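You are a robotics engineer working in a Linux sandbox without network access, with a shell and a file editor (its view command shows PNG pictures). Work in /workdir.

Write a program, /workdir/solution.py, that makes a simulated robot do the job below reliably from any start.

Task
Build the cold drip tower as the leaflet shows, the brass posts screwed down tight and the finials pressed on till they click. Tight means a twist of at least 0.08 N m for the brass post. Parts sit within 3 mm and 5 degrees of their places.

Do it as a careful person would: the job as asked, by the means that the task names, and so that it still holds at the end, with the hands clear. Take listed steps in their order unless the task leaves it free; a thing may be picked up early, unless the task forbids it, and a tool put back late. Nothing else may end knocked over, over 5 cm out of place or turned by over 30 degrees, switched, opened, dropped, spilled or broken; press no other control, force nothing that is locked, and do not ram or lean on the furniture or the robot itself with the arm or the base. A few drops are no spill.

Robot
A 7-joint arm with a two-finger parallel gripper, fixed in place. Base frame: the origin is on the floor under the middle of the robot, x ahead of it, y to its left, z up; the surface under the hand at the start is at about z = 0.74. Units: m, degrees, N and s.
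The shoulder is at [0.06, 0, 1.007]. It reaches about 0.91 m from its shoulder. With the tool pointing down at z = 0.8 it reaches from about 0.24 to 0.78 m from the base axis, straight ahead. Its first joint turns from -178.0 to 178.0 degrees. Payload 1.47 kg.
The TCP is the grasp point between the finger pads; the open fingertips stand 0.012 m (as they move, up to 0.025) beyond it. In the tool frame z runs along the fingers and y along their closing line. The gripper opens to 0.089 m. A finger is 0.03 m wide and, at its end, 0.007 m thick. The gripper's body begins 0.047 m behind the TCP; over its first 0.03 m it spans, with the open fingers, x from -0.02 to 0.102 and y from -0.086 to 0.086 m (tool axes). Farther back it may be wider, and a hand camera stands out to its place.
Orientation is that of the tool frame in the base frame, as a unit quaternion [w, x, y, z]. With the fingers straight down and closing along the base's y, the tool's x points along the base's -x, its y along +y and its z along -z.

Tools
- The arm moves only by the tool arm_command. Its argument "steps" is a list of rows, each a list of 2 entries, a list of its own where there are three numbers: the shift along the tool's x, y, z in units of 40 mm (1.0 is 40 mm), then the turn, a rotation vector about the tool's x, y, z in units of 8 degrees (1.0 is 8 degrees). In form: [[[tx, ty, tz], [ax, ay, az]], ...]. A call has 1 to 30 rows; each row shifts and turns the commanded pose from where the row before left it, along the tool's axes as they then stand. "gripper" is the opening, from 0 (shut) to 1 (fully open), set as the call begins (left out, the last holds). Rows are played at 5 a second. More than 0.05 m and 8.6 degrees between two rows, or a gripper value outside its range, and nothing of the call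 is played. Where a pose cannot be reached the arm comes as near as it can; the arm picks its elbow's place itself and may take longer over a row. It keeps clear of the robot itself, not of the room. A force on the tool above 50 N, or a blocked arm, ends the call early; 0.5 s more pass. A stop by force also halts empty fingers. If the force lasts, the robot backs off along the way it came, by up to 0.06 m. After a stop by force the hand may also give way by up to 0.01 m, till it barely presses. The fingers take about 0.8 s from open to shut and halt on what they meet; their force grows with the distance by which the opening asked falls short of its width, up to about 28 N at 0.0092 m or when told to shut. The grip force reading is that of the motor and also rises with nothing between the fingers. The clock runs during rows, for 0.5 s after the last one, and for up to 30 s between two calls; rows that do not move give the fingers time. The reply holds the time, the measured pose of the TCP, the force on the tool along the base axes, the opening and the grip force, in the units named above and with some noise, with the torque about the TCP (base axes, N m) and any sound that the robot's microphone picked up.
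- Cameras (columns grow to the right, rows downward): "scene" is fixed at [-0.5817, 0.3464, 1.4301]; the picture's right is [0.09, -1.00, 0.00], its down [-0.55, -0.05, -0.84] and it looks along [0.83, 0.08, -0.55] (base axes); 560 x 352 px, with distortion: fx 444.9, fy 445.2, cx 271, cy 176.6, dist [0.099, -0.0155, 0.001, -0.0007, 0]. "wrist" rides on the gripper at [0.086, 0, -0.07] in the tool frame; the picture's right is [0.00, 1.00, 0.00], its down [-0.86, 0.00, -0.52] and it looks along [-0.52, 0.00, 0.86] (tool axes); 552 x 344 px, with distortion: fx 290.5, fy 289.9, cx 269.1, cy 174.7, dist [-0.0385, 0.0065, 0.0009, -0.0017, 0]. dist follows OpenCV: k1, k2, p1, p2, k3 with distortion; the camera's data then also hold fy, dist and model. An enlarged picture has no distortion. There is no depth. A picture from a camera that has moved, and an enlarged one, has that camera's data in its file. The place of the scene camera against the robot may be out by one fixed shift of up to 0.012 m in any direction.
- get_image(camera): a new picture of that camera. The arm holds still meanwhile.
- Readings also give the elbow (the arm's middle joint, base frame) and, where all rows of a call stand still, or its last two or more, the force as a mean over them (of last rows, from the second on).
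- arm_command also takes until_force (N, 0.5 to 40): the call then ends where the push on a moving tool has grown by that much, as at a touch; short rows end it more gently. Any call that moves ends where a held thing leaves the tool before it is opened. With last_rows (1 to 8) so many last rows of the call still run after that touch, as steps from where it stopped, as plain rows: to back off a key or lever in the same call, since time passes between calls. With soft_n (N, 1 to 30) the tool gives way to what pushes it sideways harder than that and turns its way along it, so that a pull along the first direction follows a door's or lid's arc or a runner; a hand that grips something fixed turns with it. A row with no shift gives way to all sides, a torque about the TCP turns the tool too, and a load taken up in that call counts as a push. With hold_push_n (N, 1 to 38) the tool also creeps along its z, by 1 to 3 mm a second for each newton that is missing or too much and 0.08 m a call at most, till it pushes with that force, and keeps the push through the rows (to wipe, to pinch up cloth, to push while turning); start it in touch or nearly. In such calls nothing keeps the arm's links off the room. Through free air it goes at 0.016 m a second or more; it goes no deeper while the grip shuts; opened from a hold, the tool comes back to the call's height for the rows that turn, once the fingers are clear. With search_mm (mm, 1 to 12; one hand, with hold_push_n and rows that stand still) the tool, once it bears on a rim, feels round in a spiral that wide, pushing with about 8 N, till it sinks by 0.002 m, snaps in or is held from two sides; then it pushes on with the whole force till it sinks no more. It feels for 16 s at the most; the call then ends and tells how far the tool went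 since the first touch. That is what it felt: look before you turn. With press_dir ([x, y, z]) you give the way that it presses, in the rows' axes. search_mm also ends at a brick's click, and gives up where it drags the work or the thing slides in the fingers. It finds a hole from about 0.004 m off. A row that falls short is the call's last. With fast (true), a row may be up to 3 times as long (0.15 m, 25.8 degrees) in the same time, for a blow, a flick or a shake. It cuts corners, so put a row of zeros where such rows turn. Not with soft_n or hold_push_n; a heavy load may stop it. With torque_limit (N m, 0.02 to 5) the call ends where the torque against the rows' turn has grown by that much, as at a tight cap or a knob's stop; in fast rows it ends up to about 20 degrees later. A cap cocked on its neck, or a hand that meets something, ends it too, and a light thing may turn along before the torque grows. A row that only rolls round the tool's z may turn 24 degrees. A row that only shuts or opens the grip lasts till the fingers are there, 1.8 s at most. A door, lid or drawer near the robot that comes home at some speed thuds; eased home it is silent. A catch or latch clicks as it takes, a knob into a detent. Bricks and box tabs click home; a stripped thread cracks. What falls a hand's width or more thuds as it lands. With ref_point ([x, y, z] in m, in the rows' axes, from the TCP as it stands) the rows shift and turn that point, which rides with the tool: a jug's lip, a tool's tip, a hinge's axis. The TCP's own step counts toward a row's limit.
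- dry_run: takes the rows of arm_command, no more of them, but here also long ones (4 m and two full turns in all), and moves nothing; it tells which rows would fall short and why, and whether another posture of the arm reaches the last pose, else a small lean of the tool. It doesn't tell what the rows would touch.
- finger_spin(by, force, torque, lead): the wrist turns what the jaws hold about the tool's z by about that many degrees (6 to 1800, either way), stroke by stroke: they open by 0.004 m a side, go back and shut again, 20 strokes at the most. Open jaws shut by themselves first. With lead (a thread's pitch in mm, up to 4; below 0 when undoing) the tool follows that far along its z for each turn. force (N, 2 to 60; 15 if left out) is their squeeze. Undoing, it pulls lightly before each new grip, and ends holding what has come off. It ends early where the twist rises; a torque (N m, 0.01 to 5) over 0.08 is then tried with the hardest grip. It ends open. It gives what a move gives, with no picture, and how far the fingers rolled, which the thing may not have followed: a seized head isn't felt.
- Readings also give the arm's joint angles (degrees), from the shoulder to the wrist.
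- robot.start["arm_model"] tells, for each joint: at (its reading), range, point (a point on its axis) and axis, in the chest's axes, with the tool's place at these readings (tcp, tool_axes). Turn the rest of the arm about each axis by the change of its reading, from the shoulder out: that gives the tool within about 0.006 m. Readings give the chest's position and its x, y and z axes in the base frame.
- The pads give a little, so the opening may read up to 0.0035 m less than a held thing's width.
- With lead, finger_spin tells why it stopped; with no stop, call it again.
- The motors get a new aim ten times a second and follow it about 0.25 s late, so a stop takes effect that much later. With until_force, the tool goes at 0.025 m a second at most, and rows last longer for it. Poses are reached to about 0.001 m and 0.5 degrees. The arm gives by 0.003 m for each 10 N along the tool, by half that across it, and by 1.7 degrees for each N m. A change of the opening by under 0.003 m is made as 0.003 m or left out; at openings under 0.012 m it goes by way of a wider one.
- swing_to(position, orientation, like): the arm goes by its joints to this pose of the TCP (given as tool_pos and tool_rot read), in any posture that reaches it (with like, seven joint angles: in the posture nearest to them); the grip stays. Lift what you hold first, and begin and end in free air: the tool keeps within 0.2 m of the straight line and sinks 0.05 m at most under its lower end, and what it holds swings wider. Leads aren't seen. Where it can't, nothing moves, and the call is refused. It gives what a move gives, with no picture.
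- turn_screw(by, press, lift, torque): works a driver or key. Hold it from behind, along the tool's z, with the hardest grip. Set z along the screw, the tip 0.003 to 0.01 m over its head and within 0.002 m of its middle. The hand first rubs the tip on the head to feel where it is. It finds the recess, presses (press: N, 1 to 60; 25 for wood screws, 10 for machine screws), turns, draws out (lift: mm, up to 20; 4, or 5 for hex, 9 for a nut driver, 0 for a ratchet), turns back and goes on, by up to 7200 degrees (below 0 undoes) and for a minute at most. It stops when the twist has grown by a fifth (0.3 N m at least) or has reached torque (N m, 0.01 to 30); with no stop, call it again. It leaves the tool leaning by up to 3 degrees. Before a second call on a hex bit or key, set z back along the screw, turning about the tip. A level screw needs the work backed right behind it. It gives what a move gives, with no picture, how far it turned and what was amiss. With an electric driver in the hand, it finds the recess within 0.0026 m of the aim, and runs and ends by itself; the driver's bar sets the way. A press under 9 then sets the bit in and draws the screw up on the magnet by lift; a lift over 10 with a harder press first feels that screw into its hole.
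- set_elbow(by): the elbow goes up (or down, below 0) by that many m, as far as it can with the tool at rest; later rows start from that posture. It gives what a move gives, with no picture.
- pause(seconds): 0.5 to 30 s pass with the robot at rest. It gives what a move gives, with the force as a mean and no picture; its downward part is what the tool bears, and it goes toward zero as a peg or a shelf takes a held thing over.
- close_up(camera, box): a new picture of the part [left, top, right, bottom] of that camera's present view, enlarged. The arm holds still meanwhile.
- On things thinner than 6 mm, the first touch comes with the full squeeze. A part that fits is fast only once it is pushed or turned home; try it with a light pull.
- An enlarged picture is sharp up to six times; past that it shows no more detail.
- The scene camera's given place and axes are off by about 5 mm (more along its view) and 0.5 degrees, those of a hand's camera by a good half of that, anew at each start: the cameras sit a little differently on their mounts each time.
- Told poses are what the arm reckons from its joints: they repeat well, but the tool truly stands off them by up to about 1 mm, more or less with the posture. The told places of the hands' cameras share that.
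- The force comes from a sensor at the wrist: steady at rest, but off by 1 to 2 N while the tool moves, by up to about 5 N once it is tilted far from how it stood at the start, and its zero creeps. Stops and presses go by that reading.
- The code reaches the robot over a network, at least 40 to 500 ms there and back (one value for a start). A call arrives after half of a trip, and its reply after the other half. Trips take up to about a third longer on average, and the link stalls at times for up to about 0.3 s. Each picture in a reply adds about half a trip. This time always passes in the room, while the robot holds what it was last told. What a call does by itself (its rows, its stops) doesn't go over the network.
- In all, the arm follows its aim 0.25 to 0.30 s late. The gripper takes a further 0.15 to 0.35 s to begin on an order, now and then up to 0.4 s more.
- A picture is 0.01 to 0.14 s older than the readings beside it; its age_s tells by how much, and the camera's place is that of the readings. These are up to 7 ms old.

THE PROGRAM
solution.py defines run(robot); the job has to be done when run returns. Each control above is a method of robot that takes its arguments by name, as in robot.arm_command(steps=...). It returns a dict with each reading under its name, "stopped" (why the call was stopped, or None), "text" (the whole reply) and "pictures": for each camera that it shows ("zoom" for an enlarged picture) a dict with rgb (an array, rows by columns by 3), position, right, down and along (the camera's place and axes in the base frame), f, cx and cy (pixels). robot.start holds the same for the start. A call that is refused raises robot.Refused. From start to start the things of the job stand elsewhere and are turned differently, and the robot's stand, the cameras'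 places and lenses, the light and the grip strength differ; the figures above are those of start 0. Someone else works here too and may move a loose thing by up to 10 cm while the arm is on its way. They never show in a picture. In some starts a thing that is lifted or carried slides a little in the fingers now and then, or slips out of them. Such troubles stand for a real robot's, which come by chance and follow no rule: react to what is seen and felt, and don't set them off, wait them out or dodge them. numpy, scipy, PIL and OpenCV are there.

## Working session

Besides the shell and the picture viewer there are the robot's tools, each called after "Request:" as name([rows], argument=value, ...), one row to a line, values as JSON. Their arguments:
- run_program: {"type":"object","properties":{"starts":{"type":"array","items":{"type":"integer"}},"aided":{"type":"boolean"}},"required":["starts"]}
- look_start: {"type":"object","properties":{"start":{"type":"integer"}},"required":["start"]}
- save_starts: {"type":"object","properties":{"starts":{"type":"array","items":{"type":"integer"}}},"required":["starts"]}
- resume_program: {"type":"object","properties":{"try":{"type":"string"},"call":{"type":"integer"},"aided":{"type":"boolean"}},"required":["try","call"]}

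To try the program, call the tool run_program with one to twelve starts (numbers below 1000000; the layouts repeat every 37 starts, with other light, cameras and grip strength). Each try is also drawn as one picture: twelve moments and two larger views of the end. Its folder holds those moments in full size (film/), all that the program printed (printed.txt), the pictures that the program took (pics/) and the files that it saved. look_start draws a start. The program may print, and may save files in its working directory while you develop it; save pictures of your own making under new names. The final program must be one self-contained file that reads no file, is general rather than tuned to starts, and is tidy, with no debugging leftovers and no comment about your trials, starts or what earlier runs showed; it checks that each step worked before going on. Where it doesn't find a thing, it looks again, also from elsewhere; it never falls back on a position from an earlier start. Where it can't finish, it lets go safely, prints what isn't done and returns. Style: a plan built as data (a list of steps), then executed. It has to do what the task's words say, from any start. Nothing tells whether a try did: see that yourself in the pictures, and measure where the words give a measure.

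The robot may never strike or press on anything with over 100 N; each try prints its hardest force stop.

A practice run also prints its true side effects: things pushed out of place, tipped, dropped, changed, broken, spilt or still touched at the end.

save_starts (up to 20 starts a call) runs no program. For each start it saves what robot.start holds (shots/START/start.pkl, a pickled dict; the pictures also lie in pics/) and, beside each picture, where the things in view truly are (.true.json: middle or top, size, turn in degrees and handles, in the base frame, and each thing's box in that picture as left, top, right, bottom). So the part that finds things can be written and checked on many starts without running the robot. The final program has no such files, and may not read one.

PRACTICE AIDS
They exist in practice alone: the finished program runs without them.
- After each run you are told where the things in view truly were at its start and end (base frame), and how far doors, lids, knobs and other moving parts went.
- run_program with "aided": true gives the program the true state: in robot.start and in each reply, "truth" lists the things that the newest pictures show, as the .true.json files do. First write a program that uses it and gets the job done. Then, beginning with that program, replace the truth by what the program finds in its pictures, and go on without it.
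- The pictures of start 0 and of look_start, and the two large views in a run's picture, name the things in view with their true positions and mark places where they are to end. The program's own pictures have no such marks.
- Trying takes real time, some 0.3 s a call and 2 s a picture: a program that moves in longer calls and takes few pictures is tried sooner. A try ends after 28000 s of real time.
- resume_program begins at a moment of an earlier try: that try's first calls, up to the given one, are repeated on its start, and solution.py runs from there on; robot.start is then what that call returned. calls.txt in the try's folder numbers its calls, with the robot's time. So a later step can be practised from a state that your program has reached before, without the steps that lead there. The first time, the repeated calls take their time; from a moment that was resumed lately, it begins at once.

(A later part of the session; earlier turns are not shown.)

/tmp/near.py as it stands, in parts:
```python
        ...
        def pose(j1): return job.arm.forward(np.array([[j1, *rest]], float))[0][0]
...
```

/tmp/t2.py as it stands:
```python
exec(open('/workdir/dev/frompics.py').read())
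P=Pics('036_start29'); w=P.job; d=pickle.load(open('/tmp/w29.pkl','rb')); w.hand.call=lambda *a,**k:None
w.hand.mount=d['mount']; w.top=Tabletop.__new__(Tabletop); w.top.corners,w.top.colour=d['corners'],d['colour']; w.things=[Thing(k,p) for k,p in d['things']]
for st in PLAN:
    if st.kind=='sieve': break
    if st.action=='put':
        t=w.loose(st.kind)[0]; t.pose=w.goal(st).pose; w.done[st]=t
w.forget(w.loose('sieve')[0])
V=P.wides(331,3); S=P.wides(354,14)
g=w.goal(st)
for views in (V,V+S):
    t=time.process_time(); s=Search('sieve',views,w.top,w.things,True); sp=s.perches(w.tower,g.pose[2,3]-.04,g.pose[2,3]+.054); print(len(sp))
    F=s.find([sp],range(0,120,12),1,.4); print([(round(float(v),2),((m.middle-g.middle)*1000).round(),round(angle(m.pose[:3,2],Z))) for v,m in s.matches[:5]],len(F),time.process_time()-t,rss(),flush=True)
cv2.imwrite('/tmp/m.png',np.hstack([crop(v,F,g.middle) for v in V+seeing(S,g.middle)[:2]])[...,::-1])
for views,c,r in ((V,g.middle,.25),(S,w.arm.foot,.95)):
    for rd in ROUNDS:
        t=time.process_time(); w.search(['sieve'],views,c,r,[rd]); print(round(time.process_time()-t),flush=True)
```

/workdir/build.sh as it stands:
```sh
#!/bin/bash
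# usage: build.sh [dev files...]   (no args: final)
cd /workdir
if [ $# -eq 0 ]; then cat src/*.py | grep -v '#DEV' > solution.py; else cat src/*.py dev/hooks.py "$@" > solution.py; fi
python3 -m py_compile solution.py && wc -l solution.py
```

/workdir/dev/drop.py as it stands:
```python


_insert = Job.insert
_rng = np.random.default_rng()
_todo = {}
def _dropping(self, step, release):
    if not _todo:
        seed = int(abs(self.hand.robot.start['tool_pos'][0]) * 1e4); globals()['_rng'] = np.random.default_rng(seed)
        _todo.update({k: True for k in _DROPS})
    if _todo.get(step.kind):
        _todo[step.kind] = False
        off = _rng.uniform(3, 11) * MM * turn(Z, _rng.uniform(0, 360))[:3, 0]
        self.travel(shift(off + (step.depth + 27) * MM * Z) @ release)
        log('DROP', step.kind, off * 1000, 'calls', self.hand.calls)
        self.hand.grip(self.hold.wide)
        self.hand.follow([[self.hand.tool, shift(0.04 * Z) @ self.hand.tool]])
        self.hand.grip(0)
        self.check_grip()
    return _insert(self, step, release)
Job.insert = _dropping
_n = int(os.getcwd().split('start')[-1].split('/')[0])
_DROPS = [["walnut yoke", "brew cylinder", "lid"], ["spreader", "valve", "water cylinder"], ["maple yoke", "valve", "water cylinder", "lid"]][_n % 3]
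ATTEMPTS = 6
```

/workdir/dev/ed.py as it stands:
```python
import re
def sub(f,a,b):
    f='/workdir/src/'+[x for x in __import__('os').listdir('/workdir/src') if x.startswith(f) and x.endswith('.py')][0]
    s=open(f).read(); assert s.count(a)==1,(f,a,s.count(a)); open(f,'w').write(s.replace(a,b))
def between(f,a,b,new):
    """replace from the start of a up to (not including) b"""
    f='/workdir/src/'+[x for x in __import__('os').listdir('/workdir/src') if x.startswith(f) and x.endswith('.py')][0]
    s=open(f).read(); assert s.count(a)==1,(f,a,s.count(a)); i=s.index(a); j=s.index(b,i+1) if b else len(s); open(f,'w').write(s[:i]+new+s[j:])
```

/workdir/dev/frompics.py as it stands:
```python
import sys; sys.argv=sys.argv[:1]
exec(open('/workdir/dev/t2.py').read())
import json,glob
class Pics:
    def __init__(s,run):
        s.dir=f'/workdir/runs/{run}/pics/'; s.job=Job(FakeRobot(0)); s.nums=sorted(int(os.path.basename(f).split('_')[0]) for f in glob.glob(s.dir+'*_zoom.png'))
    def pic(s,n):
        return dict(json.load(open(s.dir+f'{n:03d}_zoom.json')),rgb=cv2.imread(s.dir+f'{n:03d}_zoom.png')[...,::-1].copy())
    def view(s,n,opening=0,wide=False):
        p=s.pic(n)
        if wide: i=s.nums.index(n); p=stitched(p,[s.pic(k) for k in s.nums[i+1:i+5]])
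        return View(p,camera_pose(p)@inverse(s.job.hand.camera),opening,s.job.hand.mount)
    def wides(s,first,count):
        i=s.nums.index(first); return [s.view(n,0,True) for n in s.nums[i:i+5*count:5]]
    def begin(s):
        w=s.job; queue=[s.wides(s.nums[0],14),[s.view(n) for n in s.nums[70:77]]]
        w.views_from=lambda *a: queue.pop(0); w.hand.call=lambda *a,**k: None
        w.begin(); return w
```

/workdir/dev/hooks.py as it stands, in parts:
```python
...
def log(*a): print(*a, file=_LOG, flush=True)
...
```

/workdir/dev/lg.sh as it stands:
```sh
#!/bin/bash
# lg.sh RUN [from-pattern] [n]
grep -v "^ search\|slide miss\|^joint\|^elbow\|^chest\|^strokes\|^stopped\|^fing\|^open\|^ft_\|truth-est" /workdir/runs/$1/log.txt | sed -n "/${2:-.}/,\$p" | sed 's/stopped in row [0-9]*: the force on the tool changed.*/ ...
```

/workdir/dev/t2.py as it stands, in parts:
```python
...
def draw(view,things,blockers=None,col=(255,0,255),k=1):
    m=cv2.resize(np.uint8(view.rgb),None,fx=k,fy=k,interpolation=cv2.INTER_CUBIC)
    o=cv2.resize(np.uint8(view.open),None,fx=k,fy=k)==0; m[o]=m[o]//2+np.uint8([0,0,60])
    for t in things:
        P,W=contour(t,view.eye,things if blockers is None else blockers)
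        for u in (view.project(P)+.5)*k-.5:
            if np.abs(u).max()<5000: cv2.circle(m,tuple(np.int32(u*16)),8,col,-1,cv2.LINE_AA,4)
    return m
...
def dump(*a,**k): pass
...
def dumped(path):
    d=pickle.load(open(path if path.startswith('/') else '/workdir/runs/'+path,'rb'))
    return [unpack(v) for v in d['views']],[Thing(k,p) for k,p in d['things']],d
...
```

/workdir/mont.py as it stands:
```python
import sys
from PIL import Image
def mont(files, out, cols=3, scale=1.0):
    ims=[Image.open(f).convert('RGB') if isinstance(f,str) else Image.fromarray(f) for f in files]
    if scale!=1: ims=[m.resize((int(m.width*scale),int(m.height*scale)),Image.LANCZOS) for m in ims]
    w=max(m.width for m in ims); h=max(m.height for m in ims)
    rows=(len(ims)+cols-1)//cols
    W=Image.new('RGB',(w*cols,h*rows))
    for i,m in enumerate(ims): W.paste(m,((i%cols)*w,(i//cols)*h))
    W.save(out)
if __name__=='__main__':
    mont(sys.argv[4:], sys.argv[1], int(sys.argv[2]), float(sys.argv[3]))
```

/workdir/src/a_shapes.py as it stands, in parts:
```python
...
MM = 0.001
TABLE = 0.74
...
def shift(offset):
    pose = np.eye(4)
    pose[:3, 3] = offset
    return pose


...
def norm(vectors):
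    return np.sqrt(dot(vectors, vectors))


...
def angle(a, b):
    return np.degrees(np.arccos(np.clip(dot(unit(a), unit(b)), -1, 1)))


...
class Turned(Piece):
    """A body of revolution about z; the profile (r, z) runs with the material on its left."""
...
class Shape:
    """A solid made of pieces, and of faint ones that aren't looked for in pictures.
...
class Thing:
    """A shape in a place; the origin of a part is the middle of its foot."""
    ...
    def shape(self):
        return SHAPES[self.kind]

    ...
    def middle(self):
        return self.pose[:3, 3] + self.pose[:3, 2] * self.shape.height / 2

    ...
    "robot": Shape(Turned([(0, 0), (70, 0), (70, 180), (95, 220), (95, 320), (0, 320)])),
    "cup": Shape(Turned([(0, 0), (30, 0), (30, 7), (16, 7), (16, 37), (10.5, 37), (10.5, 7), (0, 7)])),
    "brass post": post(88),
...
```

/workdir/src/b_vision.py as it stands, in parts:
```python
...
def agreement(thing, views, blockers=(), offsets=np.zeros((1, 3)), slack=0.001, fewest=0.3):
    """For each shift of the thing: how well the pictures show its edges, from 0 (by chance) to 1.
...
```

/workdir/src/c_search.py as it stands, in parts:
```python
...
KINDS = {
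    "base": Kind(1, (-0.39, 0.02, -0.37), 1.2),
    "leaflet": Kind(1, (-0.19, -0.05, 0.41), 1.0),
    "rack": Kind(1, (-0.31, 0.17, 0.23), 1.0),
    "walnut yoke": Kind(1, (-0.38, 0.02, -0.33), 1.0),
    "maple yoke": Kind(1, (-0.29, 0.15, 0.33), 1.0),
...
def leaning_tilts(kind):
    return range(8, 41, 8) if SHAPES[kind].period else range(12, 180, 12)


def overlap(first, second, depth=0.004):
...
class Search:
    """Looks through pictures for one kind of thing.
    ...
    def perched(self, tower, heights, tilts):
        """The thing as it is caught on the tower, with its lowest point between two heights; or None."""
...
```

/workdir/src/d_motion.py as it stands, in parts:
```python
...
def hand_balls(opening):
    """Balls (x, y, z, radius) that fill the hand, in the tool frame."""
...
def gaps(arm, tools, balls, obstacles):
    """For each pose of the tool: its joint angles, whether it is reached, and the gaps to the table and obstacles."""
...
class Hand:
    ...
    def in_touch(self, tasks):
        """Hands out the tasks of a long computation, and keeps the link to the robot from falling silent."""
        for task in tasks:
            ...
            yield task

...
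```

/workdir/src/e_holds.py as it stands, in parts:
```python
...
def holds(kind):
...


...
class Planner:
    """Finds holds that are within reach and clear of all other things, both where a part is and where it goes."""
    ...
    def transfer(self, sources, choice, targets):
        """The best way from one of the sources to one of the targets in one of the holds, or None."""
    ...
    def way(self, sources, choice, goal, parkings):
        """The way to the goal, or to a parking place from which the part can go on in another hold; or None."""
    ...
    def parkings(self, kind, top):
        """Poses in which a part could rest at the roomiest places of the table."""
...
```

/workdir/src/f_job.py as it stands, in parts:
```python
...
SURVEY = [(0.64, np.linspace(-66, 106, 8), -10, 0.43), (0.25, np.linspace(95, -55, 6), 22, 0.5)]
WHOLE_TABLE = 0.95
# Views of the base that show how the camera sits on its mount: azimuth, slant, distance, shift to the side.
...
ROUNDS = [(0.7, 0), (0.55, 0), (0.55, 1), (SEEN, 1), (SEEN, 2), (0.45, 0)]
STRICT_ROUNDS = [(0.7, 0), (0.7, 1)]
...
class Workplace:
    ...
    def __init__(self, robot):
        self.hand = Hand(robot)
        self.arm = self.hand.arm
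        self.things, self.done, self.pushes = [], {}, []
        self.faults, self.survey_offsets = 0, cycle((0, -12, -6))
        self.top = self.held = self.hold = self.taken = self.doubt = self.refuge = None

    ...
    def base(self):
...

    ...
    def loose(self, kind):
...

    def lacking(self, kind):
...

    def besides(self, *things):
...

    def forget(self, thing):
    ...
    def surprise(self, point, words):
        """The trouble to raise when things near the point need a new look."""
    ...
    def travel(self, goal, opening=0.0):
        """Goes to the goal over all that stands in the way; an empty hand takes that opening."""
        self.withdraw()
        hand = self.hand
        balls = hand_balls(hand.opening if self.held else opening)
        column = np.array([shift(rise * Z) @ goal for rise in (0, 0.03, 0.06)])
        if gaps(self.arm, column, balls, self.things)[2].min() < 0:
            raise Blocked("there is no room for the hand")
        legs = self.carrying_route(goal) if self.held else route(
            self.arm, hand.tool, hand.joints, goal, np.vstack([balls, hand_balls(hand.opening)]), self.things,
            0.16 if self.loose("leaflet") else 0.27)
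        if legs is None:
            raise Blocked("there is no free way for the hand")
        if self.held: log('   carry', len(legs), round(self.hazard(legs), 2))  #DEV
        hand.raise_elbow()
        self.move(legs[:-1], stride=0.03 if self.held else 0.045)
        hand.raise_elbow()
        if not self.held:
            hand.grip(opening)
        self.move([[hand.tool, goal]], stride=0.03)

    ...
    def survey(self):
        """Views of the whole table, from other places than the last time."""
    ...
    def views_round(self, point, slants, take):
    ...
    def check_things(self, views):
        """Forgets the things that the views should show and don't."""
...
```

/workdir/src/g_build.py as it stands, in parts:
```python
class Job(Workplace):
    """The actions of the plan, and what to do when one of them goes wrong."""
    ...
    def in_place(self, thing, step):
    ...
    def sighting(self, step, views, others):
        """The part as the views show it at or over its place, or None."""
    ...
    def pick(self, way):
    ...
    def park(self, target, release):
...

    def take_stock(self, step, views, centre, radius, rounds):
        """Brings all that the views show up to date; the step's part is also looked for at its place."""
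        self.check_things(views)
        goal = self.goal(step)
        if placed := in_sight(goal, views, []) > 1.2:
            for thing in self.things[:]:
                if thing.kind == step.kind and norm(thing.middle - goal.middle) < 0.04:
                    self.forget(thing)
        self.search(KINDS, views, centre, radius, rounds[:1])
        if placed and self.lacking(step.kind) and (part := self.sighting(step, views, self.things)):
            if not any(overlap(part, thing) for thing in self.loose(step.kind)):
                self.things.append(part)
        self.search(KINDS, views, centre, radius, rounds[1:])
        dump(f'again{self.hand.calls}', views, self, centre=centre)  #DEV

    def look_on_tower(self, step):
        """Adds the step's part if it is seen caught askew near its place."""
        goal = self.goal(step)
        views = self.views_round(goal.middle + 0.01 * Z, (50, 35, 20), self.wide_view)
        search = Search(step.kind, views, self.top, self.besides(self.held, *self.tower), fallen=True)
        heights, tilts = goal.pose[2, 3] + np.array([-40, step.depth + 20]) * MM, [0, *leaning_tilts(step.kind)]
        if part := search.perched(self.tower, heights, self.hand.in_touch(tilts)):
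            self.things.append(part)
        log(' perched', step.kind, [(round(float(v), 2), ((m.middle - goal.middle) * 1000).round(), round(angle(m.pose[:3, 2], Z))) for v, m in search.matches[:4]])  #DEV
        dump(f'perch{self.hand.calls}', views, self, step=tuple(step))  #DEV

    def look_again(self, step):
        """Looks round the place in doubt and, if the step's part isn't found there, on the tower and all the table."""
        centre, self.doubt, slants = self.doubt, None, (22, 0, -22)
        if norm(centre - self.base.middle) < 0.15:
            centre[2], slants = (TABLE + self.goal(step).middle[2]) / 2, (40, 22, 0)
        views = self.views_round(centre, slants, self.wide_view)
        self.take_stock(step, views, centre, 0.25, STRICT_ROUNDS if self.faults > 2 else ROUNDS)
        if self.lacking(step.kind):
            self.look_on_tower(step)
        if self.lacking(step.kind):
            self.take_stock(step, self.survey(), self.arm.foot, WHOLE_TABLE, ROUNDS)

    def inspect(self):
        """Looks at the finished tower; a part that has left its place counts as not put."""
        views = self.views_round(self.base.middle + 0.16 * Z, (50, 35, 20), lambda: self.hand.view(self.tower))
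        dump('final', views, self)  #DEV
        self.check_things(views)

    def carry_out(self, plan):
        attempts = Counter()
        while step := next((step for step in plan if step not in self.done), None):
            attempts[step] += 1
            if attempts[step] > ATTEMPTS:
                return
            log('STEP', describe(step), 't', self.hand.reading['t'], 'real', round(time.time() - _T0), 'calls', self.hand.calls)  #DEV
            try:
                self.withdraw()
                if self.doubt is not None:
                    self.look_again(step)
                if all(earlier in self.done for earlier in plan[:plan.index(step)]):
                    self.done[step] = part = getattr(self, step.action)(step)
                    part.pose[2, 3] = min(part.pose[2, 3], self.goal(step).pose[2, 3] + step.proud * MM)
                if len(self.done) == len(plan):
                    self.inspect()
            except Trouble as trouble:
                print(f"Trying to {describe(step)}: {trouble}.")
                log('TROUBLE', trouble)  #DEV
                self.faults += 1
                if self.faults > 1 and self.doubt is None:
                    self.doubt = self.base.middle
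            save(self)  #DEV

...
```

```bash
cd /workdir && cat /tmp/o1.txt | tail -12; cat > dev/topple.py <<'E'


_put = Job.put
_todo = {k: True for k in ["flask", "brew cylinder", "sieve", "water cylinder"]}
_n = int(os.getcwd().split('start')[-1].split('/')[0])
def _toppling(self, step):
    if _todo.get(step.kind) and not self.held and self.loose(step.kind):
        _todo[step.kind] = False
        planner, part = Planner(self.arm, self.things), self.loose(step.kind)[0]
        places = [p for p in planner.parkings(step.kind, self.top) if abs(p.pose[2, 2]) < 0.5]
        if way := planner.transfer([part], holds(step.kind), places):
            self.pick(way)
            self.park(way.target, way.release)
            part = self.loose(step.kind)[0]
            log('TOPPLE', step.kind, part.middle * 1000, 'calls', self.hand.calls)
            self.forget(part)
            raise self.surprise(part.middle + np.random.default_rng(_n).uniform(-0.08, 0.08, 3), 'toppled')
    return _put(self, step)
Job.put = _toppling
ATTEMPTS = 6
E
pkill -f fall_test; ./build.sh dev/topple.py; for r in 90 93; do dev/lg.sh 038_start$r "DROP lid" 70 | grep -v "built\|confirm cup"; done;  dev/lg.sh 038_start94 "DROP spreader" 70 | grep  "spreader"
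```

```text
lid [  0. 141. 180.] bad 12/12 hops [] tmax 28
     141 ['FAIL'] ('016_start2', [0.63, 0.31, 0.76]) 0.018 rack
     180 ['FAIL'] ('017_start15', [0.32, 0.36, 0.75]) 0.012 rack
     180 ['FAIL'] ('015_start7', [0.26, -0.1, 0.75]) 0.039000000804662704 base
     180 ['FAIL'] ('015_start5', [0.39, 0.19, 0.77]) 0.039000000804662704 cup
     141 ['FAIL'] ('019_start50', [-0.05, 0.5, 0.76]) 0.1 rack
     141 ['FAIL'] ('016_start4', [0.33, 0.23, 0.76]) 0.056 rack
2109 solution.py
DROP lid [5.48 2.09 0. ] calls 650
 LOST lid [0.47 0.01 1.14] foot 0.385 inset 0.22 from tower 0.006 opening 0.0
TROUBLE the lid slipped out of the fingers
STEP put the lid t 1474.0 real 1556 calls 654
 tower 0.85 0.85 [0.17 0.03 0. ] [0. 0. 0.06]
 confirm leaflet 0.69 [-0.5 2.23 -0. ]
 way 0.41 to goal tilts [0, 0] 0.02
 confirm lid 0.21 [-6.44 7.45 0. ]
TROUBLE the lid isn't seen where it was
STEP put the lid t 1592.4 real 1762 calls 683
 tower 0.93 0.92 [-0.19 -0.66 0. ] [-0. -0. -0.03]
 confirm rack 0.98 [-0.2 -0.06 -0. ]
 way 9.78 to goal tilts [35, 90] 0.02
 confirm lid 0.14 [-5.1 5.68 -1.36]
TROUBLE the lid isn't seen where it was
STEP put the lid t 1719.1 real 1977 calls 715
 tower 0.84 0.84 [-0. 0.01 0. ] [0. 0. 0.08]
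 confirm leaflet 0.66 [ 0.19 1.69 -0. ]
 confirm rack 0.68 [ 1.05 -0.11 -0. ]
 sighting lid 0.55 [0.92 0.04 3.7 ] 1.1
 perched lid [(0.9, array([3., 0., 3.]), 12), (0.72, array([ 6., 1., -8.]), 163), (0.72, array([ 6., 1., -8.]), 165), (0.71, array([ 6., 1., -8.]), 153)]
 way 0.55 to goal tilts [12, 0] 0.02
 confirm lid 0.83 [-0.12 -0.19 0.02]
 gripped 0.02 0.02 [-0.6, 0.5, 1.1]
 carry 3 11.53
 in hand 0.79 [ 0. -0.07 -0. ] [ 0. 0.1 -0. ]
 seat [0.93 0.9 0.81] [ 0.24 -0.12 0. ]
 touch 0.4 [ 0.25 -0.01 0.41] [-0.7, 0.2, 1.1] F
 centred [ 0.25 -0.01 0.41] [-0.7, 0.2, 1.1]
 sighting lid 0.85 [ 0.05 -0.69 0.71] 0.6
 tower 0.84 0.84 [0.17 0.08 0. ] [0. 0. 0.01]
 confirm leaflet 0.73 [ 1.05 2.52 -0. ]
END [] real 2196 cpu 500 rss 340
DROP lid [-0.33 6.41 0. ] calls 890
 LOST lid [0.41 0.02 1.14] foot 0.384 inset 0.214 from tower 0.007 opening 0.0
TROUBLE the lid slipped out of the fingers
STEP put the lid t 2494.4 real 2627 calls 894
 tower 0.86 0.86 [0.26 0.13 0. ] [0. 0. 0.17]
 confirm leaflet 0.7 [ 0.22 -0.06 0. ]
 way 5.88 to goal tilts [36, 60] 0.02
 confirm lid 0.13 [-1.6 7.15 -0.09]
TROUBLE the lid isn't seen where it was
STEP put the lid t 2635.8 real 2865 calls 923
 tower 0.93 0.93 [-0.1 -0.36 0. ] [-0. -0. 0.47]
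 confirm rack 0.98 [-0.11 0.22 -0. ]
 perched lid [(0.82, array([-0., 4., 5.]), 9), (0.72, array([-1., 6., -8.]), 163), (0.71, array([ 1., 7., -7.]), 160), (0.71, array([-0., 7., -7.]), 160)]
 way 0.38 to goal tilts [9, 0] 0.02
 confirm lid 0.81 [ 0.28 -0.82 -0.25]
 gripped 0.02 0.02 [-0.4, -1.1, 0.3]
 carry 3 10.41
 in hand 0.83 [-0.04 -0.07 0. ] [ 0.1 0.2 -0. ]
 seat [0.94 0.91 0.79] [0.09 0.03 0. ]
 touch 0.6 [0.18 0.11 0.61] [0.0, -1.0, 0.5] F
 centred [ 0.38 -0.09 1.01] [-0.3, -1.5, 0.8]
 sighting lid 0.83 [ 0.21 -0.16 0.39] 0.6
 tower 0.83 0.84 [0.16 0.04 0. ] [0. 0. 0.06]
 confirm leaflet 0.65 [-0.71 -0.15 0. ]
END [] real 3290 cpu 804 rss 353
DROP spreader [-3.9 2.36 0. ] calls 320
 LOST spreader [0.42 0.3 1. ] foot 0.254 inset 0.22 from tower 0.005 opening 0.0
TROUBLE the spreader slipped out of the fingers
STEP put the spreader t 880.8 real 864 calls 324
 confirm spreader 0.15 [-4.26 10.16 -0.04]
TROUBLE the spreader isn't seen where it was
STEP put the spreader t 968.4 real 1002 calls 350
 confirm spreader 0.23 [-0.52 -4.15 -0. ]
TROUBLE the spreader isn't seen where it was
STEP put the spreader t 1109.6 real 1216 calls 382
 perched spreader [(0.9, array([ 1., -2., 0.]), 0), (0.9, array([ 1., -2., 0.]), 0), (0.78, array([ 1., -2., 3.]), 13)]
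```

```bash
cd /workdir && sed -n '/DROP spreader/,$p' runs/038_start94/log.txt | grep "spreader" | head -30; sed -n '/DROP lid/,$p' runs/038_start90/log.txt | grep "lid" | head -30; for r in 89 91; do sed -n '/DROP valve/,$p' runs/038_start$r/log.txt | grep "valve\| way" | head -24; done; cat > /tmp/p1.py <<'E'
import sys; sys.argv=sys.argv[:1]
exec(open('/workdir/dev/t2.py').read())
ims=[]
import glob
for p,k in [('038_start94/again346.pkl','spreader'),(sorted(glob.glob('/workdir/runs/038_start90/again6*.pkl'))[-1],'lid')]:
    V,K,d=dumped(p)
    print([(t.middle,angle(t.pose[:3,2],Z)) for t in K if t.kind==k])
    for v in V: ims.append(cv2.resize(draw(v,[t for t in K if t.kind==k]),(552,344),interpolation=cv2.INTER_AREA))
m=np.vstack([np.hstack(ims[i:i+3]) for i in range(0,len(ims)//3*3,3)])
cv2.imwrite('/tmp/m.png',m[...,::-1])
E
python3 /tmp/p1.py
```

```text
DROP spreader [-3.9   2.36  0.  ] calls 320
   LOST spreader [0.42 0.3  1.  ] foot 0.254 inset 0.22 from tower 0.005 opening 0.0
TROUBLE the spreader slipped out of the fingers
STEP put the spreader t 880.8 real 864 calls 324
 search spreader 0.7 0 1 [0.38, 0.38, 0.29, 0.28]
 search spreader 0.55 0 1 [0.38, 0.38, 0.29, 0.28]
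 search spreader 0.55 1 1 [0.46, 0.44, 0.41, 0.4, 0.4, 0.39]
 search spreader 0.5 1 1 [0.46, 0.44, 0.41, 0.4, 0.4, 0.39]
 search spreader 0.5 2 0 [0.5, 0.48, 0.47, 0.45, 0.45, 0.44]
   confirm spreader 0.15 [-4.26 10.16 -0.04]
      truth-est v/038_pick_spreader [ 119.26 -184.07  140.13] tilt 0 107.1
TROUBLE the spreader isn't seen where it was
STEP put the spreader t 968.4 real 1002 calls 350
 search spreader 0.7 0 1 [0.26, 0.22, 0.2]
 search spreader 0.55 0 1 [0.26, 0.22, 0.2]
 search spreader 0.55 1 1 [0.47, 0.47, 0.45, 0.44, 0.43, 0.43]
 search spreader 0.5 1 1 [0.47, 0.47, 0.45, 0.44, 0.43, 0.43]
 search spreader 0.5 2 0 [0.58, 0.55, 0.54, 0.53, 0.48, 0.47]
   confirm spreader 0.23 [-0.52 -4.15 -0.  ]
      truth-est v/039_pick_spreader [  10.67 -298.4   151.06] tilt 0 120.1
TROUBLE the spreader isn't seen where it was
STEP put the spreader t 1109.6 real 1216 calls 382
 search spreader 0.7 0 1 [0.35, 0.33, 0.31, 0.31, 0.29, 0.26]
 search spreader 0.7 1 1 [0.51, 0.5, 0.5, 0.49, 0.46, 0.43]
 perched spreader [(0.9, array([ 1., -2.,  0.]), 0), (0.9, array([ 1., -2.,  0.]), 0), (0.78, array([ 1., -2.,  3.]), 13)]
   built spreader [0.61]
DROP lid [5.48 2.09 0.  ] calls 650
   LOST lid [0.47 0.01 1.14] foot 0.385 inset 0.22 from tower 0.006 opening 0.0
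TROUBLE the lid slipped out of the fingers
STEP put the lid t 1474.0 real 1556 calls 654
 search lid 0.7 0 1 [0.52, 0.31, 0.28, 0.27, 0.27, 0.26]
 search lid 0.55 0 1 [0.52, 0.31, 0.28, 0.27, 0.27, 0.26]
 search lid 0.55 1 1 [0.5, 0.44, 0.41, 0.36, 0.36, 0.33]
 search lid 0.5 1 1 [0.5, 0.44, 0.41, 0.36, 0.36, 0.33]
 search lid 0.5 2 1 [0.58, 0.53, 0.5, 0.48, 0.48, 0.44]
 search lid 0.45 0 0 [0.52, 0.31, 0.28, 0.27, 0.27, 0.26]
   confirm lid 0.21 [-6.44  7.45  0.  ]
      truth-est v/076_pick_lid [  12.72 -215.04  302.5 ] tilt 14 0.0
TROUBLE the lid isn't seen where it was
STEP put the lid t 1592.4 real 1762 calls 683
 search lid 0.7 0 1 [0.46, 0.4, 0.32, 0.3, 0.23, 0.22]
 search lid 0.55 0 1 [0.46, 0.4, 0.32, 0.3, 0.23, 0.22]
 search lid 0.55 1 1 [0.45, 0.44, 0.42, 0.4, 0.38, 0.37]
 search lid 0.5 1 1 [0.45, 0.44, 0.42, 0.4, 0.38, 0.37]
 search lid 0.5 2 0 [0.58, 0.57, 0.55, 0.53, 0.53, 0.53]
   confirm lid 0.14 [-5.1   5.68 -1.36]
      truth-est v/077_pick_lid [-62.04 -42.96 281.8 ] tilt 14 119.7
TROUBLE the lid isn't seen where it was
STEP put the lid t 1719.1 real 1977 calls 715
 search lid 0.7 0 1 [0.35, 0.35, 0.32, 0.32, 0.3, 0.26]
   sighting lid 0.55 [0.92 0.04 3.7 ] 1.1
 search lid 0.7 1 1 [0.37, 0.35, 0.32, 0.31, 0.31, 0.3]
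 perched lid [(0.9, array([3., 0., 3.]), 12), (0.72, array([ 6.,  1., -8.]), 163), (0.72, array([ 6.,  1., -8.]), 165), (0.71, array([ 6.,  1., -8.]), 153)]
   confirm lid 0.83 [-0.12 -0.19  0.02]
      truth-est v/078_pick_lid [-0.14  0.18  0.1 ] tilt 14 13.8
      truth-est v/079_hand_lid [ 0.03  0.28 -0.31] tilt 0 0.5
DROP valve [-2.46  4.77  0.  ] calls 556
   LOST valve [0.46 0.27 1.07] foot 0.309 inset 0.22 from tower 0.005 opening 0.0
TROUBLE the valve slipped out of the fingers
STEP put the valve t 1331.1 real 1408 calls 560
 search valve 0.7 0 1 [0.42, 0.22, 0.13]
 search valve 0.55 0 1 [0.42, 0.22, 0.13]
 search valve 0.55 1 1 [0.35, 0.34, 0.28, 0.24, 0.23, 0.22]
 search valve 0.5 1 1 [0.35, 0.34, 0.28, 0.24, 0.23, 0.22]
 search valve 0.5 2 0 [0.71, 0.7, 0.51, 0.37, 0.35, 0.35]
  way 3.85 to parking tilts [12, 60] 0.038
   confirm valve 0.03 [-0.17  1.71  0.  ]
      truth-est v/075_pick_valve [  -2.82 -250.65  214.49] tilt 32 107.9
TROUBLE the valve isn't seen where it was
STEP put the valve t 1412.0 real 1520 calls 586
 search valve 0.7 0 1 [0.13, 0.1, 0.09]
 search valve 0.55 0 1 [0.13, 0.1, 0.09]
 search valve 0.55 1 1 [0.28, 0.27, 0.2, 0.2, 0.18, 0.18]
 search valve 0.5 1 1 [0.28, 0.27, 0.2, 0.2, 0.18, 0.18]
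 search valve 0.5 2 1 [0.29, 0.28, 0.27, 0.26, 0.26, 0.23]
 search valve 0.45 0 1 [0.13, 0.1, 0.09]
 perched valve [(0.79, array([ 3., -3., 11.]), 32), (0.79, array([ 3., -3., 11.]), 32), (0.78, array([ 3., -3., 11.]), 33), (0.78, array([ 3., -3., 11.]), 33)]
  way 4.18 to goal tilts [32, 0] 0.038
   confirm valve 0.84 [ 0.02  0.23 -0.62]
      truth-est v/076_pick_valve [ 0.37 -0.32  0.64] tilt 32 31.2
DROP valve [2.17 7.2  0.  ] calls 551
   LOST valve [0.46 0.27 1.07] foot 0.308 inset 0.225 from tower 0.007 opening 0.0
TROUBLE the valve slipped out of the fingers
STEP put the valve t 1610.5 real 1604 calls 555
 search valve 0.7 0 1 [0.31, 0.26, 0.13]
 search valve 0.55 0 1 [0.31, 0.26, 0.13]
 search valve 0.55 1 1 [0.46, 0.34, 0.32, 0.26, 0.16, 0.11]
 search valve 0.5 1 1 [0.46, 0.34, 0.32, 0.26, 0.16, 0.11]
 search valve 0.5 2 0 [0.56, 0.54, 0.54, 0.53, 0.52, 0.46]
  way 0.73 to parking tilts [19, 17] 0.038
   confirm valve 0.08 [ 2.17  1.6  -0.  ]
      truth-est v/068_pick_valve [  98.46 -177.66  223.96] tilt 32 25.9
TROUBLE the valve isn't seen where it was
STEP put the valve t 1699.1 real 1737 calls 582
 search valve 0.7 0 1 [0.37, 0.37, 0.28]
 search valve 0.55 0 1 [0.37, 0.37, 0.28]
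 search valve 0.55 1 1 [0.46, 0.37, 0.37, 0.28, 0.17, 0.16]
 search valve 0.5 1 1 [0.46, 0.37, 0.37, 0.28, 0.17, 0.16]
 search valve 0.5 2 1 [0.61, 0.46, 0.35, 0.34, 0.33, 0.33]
 search valve 0.45 0 1 [0.37, 0.37, 0.28]
 perched valve [(0.76, array([-2., -2., 11.]), 32), (0.76, array([-2., -2., 11.]), 32), (0.76, array([-2., -2., 11.]), 32), (0.75, array([-1., -2., 11.]), 32)]
  way 4.18 to goal tilts [32, 0] 0.038
   confirm valve 0.89 [ 0.19 -0.54 -0.34]
      truth-est v/069_pick_valve [0.75 0.55 0.62] tilt 32 32.5
[(array([0.3057, 0.4801, 0.7879]), np.float64(107.1490490503088))]
[(array([0.4503, 0.225 , 0.7665]), np.float64(0.0))]
```

View /tmp/m.png

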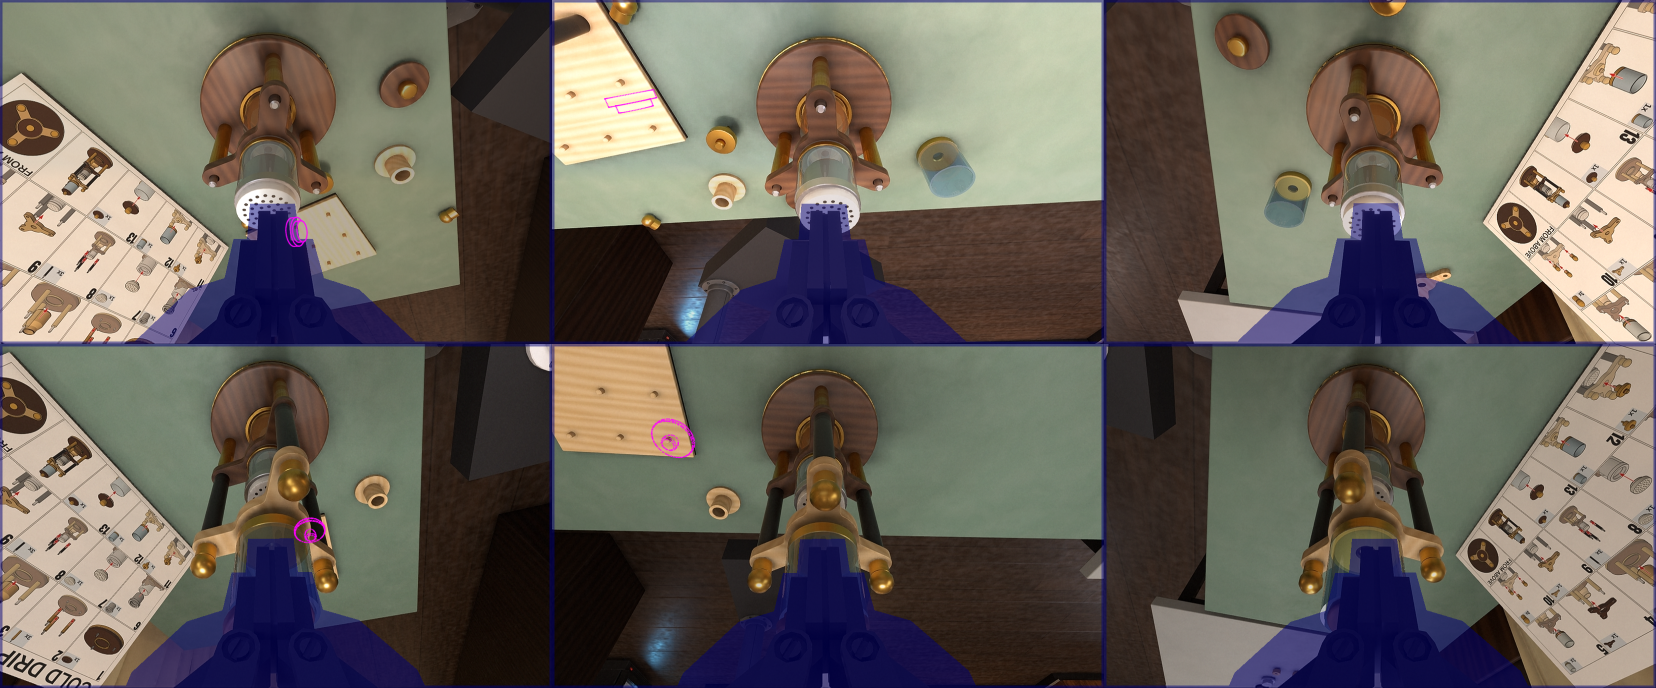

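```bash
cd /workdir && for r in 89 91 92 94; do echo == $r; sed -n '/DROP water/,$p' runs/038_start$r/log.txt | grep -v "^ search\|confirm\|built" | head -8 | cut -c1-150; done; grep -n -i "thud" runs/038_start89/calls.txt | head
```

```text
== 89
DROP water cylinder [-4.33  1.79  0.  ] calls 671
   LOST water cylinder [0.45 0.26 1.1 ] foot 0.327 inset 0.217 from tower 0.004 opening 0.0
TROUBLE the water cylinder slipped out of the fingers
STEP put the water cylinder t 1711.5 real 1973 calls 675
   tower 0.85 0.85 [ 0.09 -0.03  0.  ] [ 0.   -0.    0.13]
   HEARD thud arm_command
 perched water cylinder [(0.13, array([-19.,  18.,  -5.]), 119), (0.12, array([-24.,  29.,  -3.]), 36), (0.11, array([-19.,  19.,   4.]), 37), (0.1, a
   tower 0.85 0.85 [-0.25  0.35 -0.  ] [ 0.   -0.   -0.03]
== 91
DROP water cylinder [-6.15 -2.6   0.  ] calls 663
   HEARD thud arm_command
   LOST water cylinder [0.45 0.26 1.1 ] foot 0.327 inset 0.213 from tower 0.007 opening 0.0
TROUBLE the water cylinder slipped out of the fingers
STEP put the water cylinder t 1995.1 real 2142 calls 667
   tower 0.85 0.84 [0.09 0.31 0.  ] [ 0.  0. -0.]
 perched water cylinder []
   tower 0.85 0.86 [-0.2   0.39  0.  ] [ 0.    0.   -0.14]
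== 92
DROP water cylinder [10.23 -0.36  0.  ] calls 701
   HEARD thud arm_command
   LOST water cylinder [ 0.47 -0.14  1.1 ] foot 0.327 inset 0.224 from tower 0.01 opening 0.0
TROUBLE the water cylinder slipped out of the fingers
STEP put the water cylinder t 1885.8 real 2120 calls 705
   tower 0.73 0.73 [-0.04  0.01  0.  ] [-0.    0.   -0.15]
  way 2.1 to goal tilts [30, 30] 0.058
      truth-est v/082_pick_watercylinder [0.99 0.3  0.  ] tilt 0 0.0
== 94
DROP water cylinder [-6.02 -1.81  0.  ] calls 813
   HEARD thud arm_command
   LOST water cylinder [0.42 0.3  1.1 ] foot 0.327 inset 0.215 from tower 0.006 opening 0.0
TROUBLE the water cylinder slipped out of the fingers
STEP put the water cylinder t 2139.7 real 2380 calls 817
   tower 0.88 0.88 [-0.39 -0.02  0.  ] [ 0.   -0.   -0.18]
 perched water cylinder []
   tower 0.84 0.85 [-0.39  0.09  0.  ] [ 0.   -0.   -0.13]
```

```bash
cd /workdir && cat > /tmp/e.py <<'E'
exec(open('/workdir/dev/ed.py').read())
between('g','''    def take_stock(''','''    def inspect(self):''','''    def look_on_tower(self, step):
        """Adds the step's part if it is seen at its place, or caught askew near it."""
        goal = self.goal(step)
        views = self.views_round(goal.middle + 0.01 * Z, (50, 35, 20), self.wide_view)
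        search = Search(step.kind, views, self.top, self.besides(self.held, *self.tower), fallen=True)
        heights, tilts = goal.pose[2, 3] + np.array([-40, step.depth + 20]) * MM, [0, *leaning_tilts(step.kind)]
        parts = search.perched(self.tower, heights, self.hand.in_touch(tilts)), self.sighting(step, views, self.things)
        values = {part: agreement(part, views, self.things)[0] + 0.1 * self.in_place(part, step) for part in parts
                  if part and not any(overlap(part, thing) for thing in self.loose(step.kind))}
        self.things += sorted(values, key=values.get)[-1:]
        log(' perched', step.kind, np.array(list(values.values())), [(round(float(v), 2), ((m.middle - goal.middle) * 1000).round(), round(angle(m.pose[:3, 2], Z))) for v, m in search.matches[:3]])  #DEV
        dump(f'perch{self.hand.calls}', views, self, step=tuple(step))  #DEV

    def look_again(self, step):
        """Looks round the place in doubt and, if the step's part isn't found there, on the tower and all the table."""
        centre, self.doubt, goal = self.doubt, None, self.goal(step)
        self.shunned = [Thing("headroom", goal.pose @ shift((goal.shape.height + step.depth * MM) * Z))]
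        if at_tower := norm(centre - self.base.middle) < 0.15:
            centre[2] = (TABLE + goal.middle[2]) / 2
        views = self.views_round(centre, (40, 22, 0) if at_tower else (22, 0, -22), self.wide_view)
        self.check_things(views)
        for thing in self.besides(self.held):
            if at_tower and thing.kind == step.kind and norm(thing.middle - self.goal(step).middle) < 0.04:
                self.forget(thing)
        self.search(KINDS, views, centre, NEARBY, STRICT_ROUNDS)
        if at_tower and self.lacking(step.kind):
            self.look_on_tower(step)
        if self.faults < 3:
            self.search(KINDS, views, centre, NEARBY, ROUNDS[1:])
        dump(f'again{self.hand.calls}', views, self, centre=centre)  #DEV
        if self.lacking(step.kind):
            views = self.survey()
            self.check_things(views)
            self.search(KINDS, views, self.arm.foot, WHOLE_TABLE, ROUNDS)
            dump(f'again{self.hand.calls}', views, self, centre=self.arm.foot)  #DEV
        self.shunned = []

''')
sub('f','WHOLE_TABLE = 0.95','NEARBY, WHOLE_TABLE = 0.25, 0.95')
sub('f','self.things, self.done, self.pushes = [], {}, []','self.things, self.done, self.pushes, self.shunned = [], {}, [], []')
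sub('f','''        hand = self.hand
        balls = hand_balls(hand.opening if self.held else opening)
''','''        hand, obstacles = self.hand, self.things + self.shunned
        balls = hand_balls(hand.opening if self.held else opening)
''')
sub('f','gaps(self.arm, column, balls, self.things)','gaps(self.arm, column, balls, obstacles)')
sub('f','np.vstack([balls, hand_balls(hand.opening)]), self.things,','np.vstack([balls, hand_balls(hand.opening)]), obstacles,')
sub('a','''    "cup": Shape(''','''    "headroom": Shape(Turned([(0, -120), (50, -120), (50, 10), (0, 10)])),  # for a lost part that may be on the tower
    "cup": Shape(''')
E
python3 /tmp/e.py; grep -n "shunned" src/*.py
```

```text
src/f_job.py:53:        self.things, self.done, self.pushes, self.shunned = [], {}, [], []
src/f_job.py:164:        hand, obstacles = self.hand, self.things + self.shunned
src/g_build.py:326:        self.shunned = [Thing("headroom", goal.pose @ shift((goal.shape.height + step.depth * MM) * Z))]
src/g_build.py:345:        self.shunned = []
```

```bash
cd /workdir && cat > /tmp/e.py <<'E'
exec(open('/workdir/dev/ed.py').read())
sub('a','''Turned([(0, -120), (50, -120), (50, 10), (0, 10)])),  # for a lost part that may be on the tower''','''Turned([(0, 0), (50, 0), (50, 130), (0, 130)])),  # kept free while a part may be on the tower''')
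sub('g','''goal.pose @ shift((goal.shape.height + step.depth * MM) * Z))]''','''goal.pose @ shift((goal.shape.height + (step.depth - 120) * MM) * Z))]''')
sub('g','''        self.shunned = []

''','''
''')
sub('g','''                    self.look_again(step)
''','''                    self.look_again(step)
                self.shunned = []
''')
sub('g','for thing in self.besides(self.held):\n            if at_tower','for thing in self.things[:]:\n            if at_tower')
E
python3 /tmp/e.py; cat > dev/mix.py <<'E'
E
cat dev/drop.py dev/topple.py > dev/mix.py; python3 - <<'E'
s=open('/workdir/dev/mix.py').read()
i=s.index('_put = Job.put')
a,b=s[:i],s[i:]
import re
a=re.sub(r'_DROPS = .*','_DROPS = [["brass post", "water cylinder", "lid"], ["none"], ["black post", "finial", "valve"], ["none"], ["brew cylinder", "spreader", "finial", "water cylinder"], ["brass post"]][_n % 6]',a)
b=b.replace('_todo','_tops').replace('if _tops.get(step.kind) and','if _n % 2 and _tops.get(step.kind) and')
open('/workdir/dev/mix.py','w').write(a+b)
E
./build.sh dev/mix.py
```

```text
2132 solution.py
```

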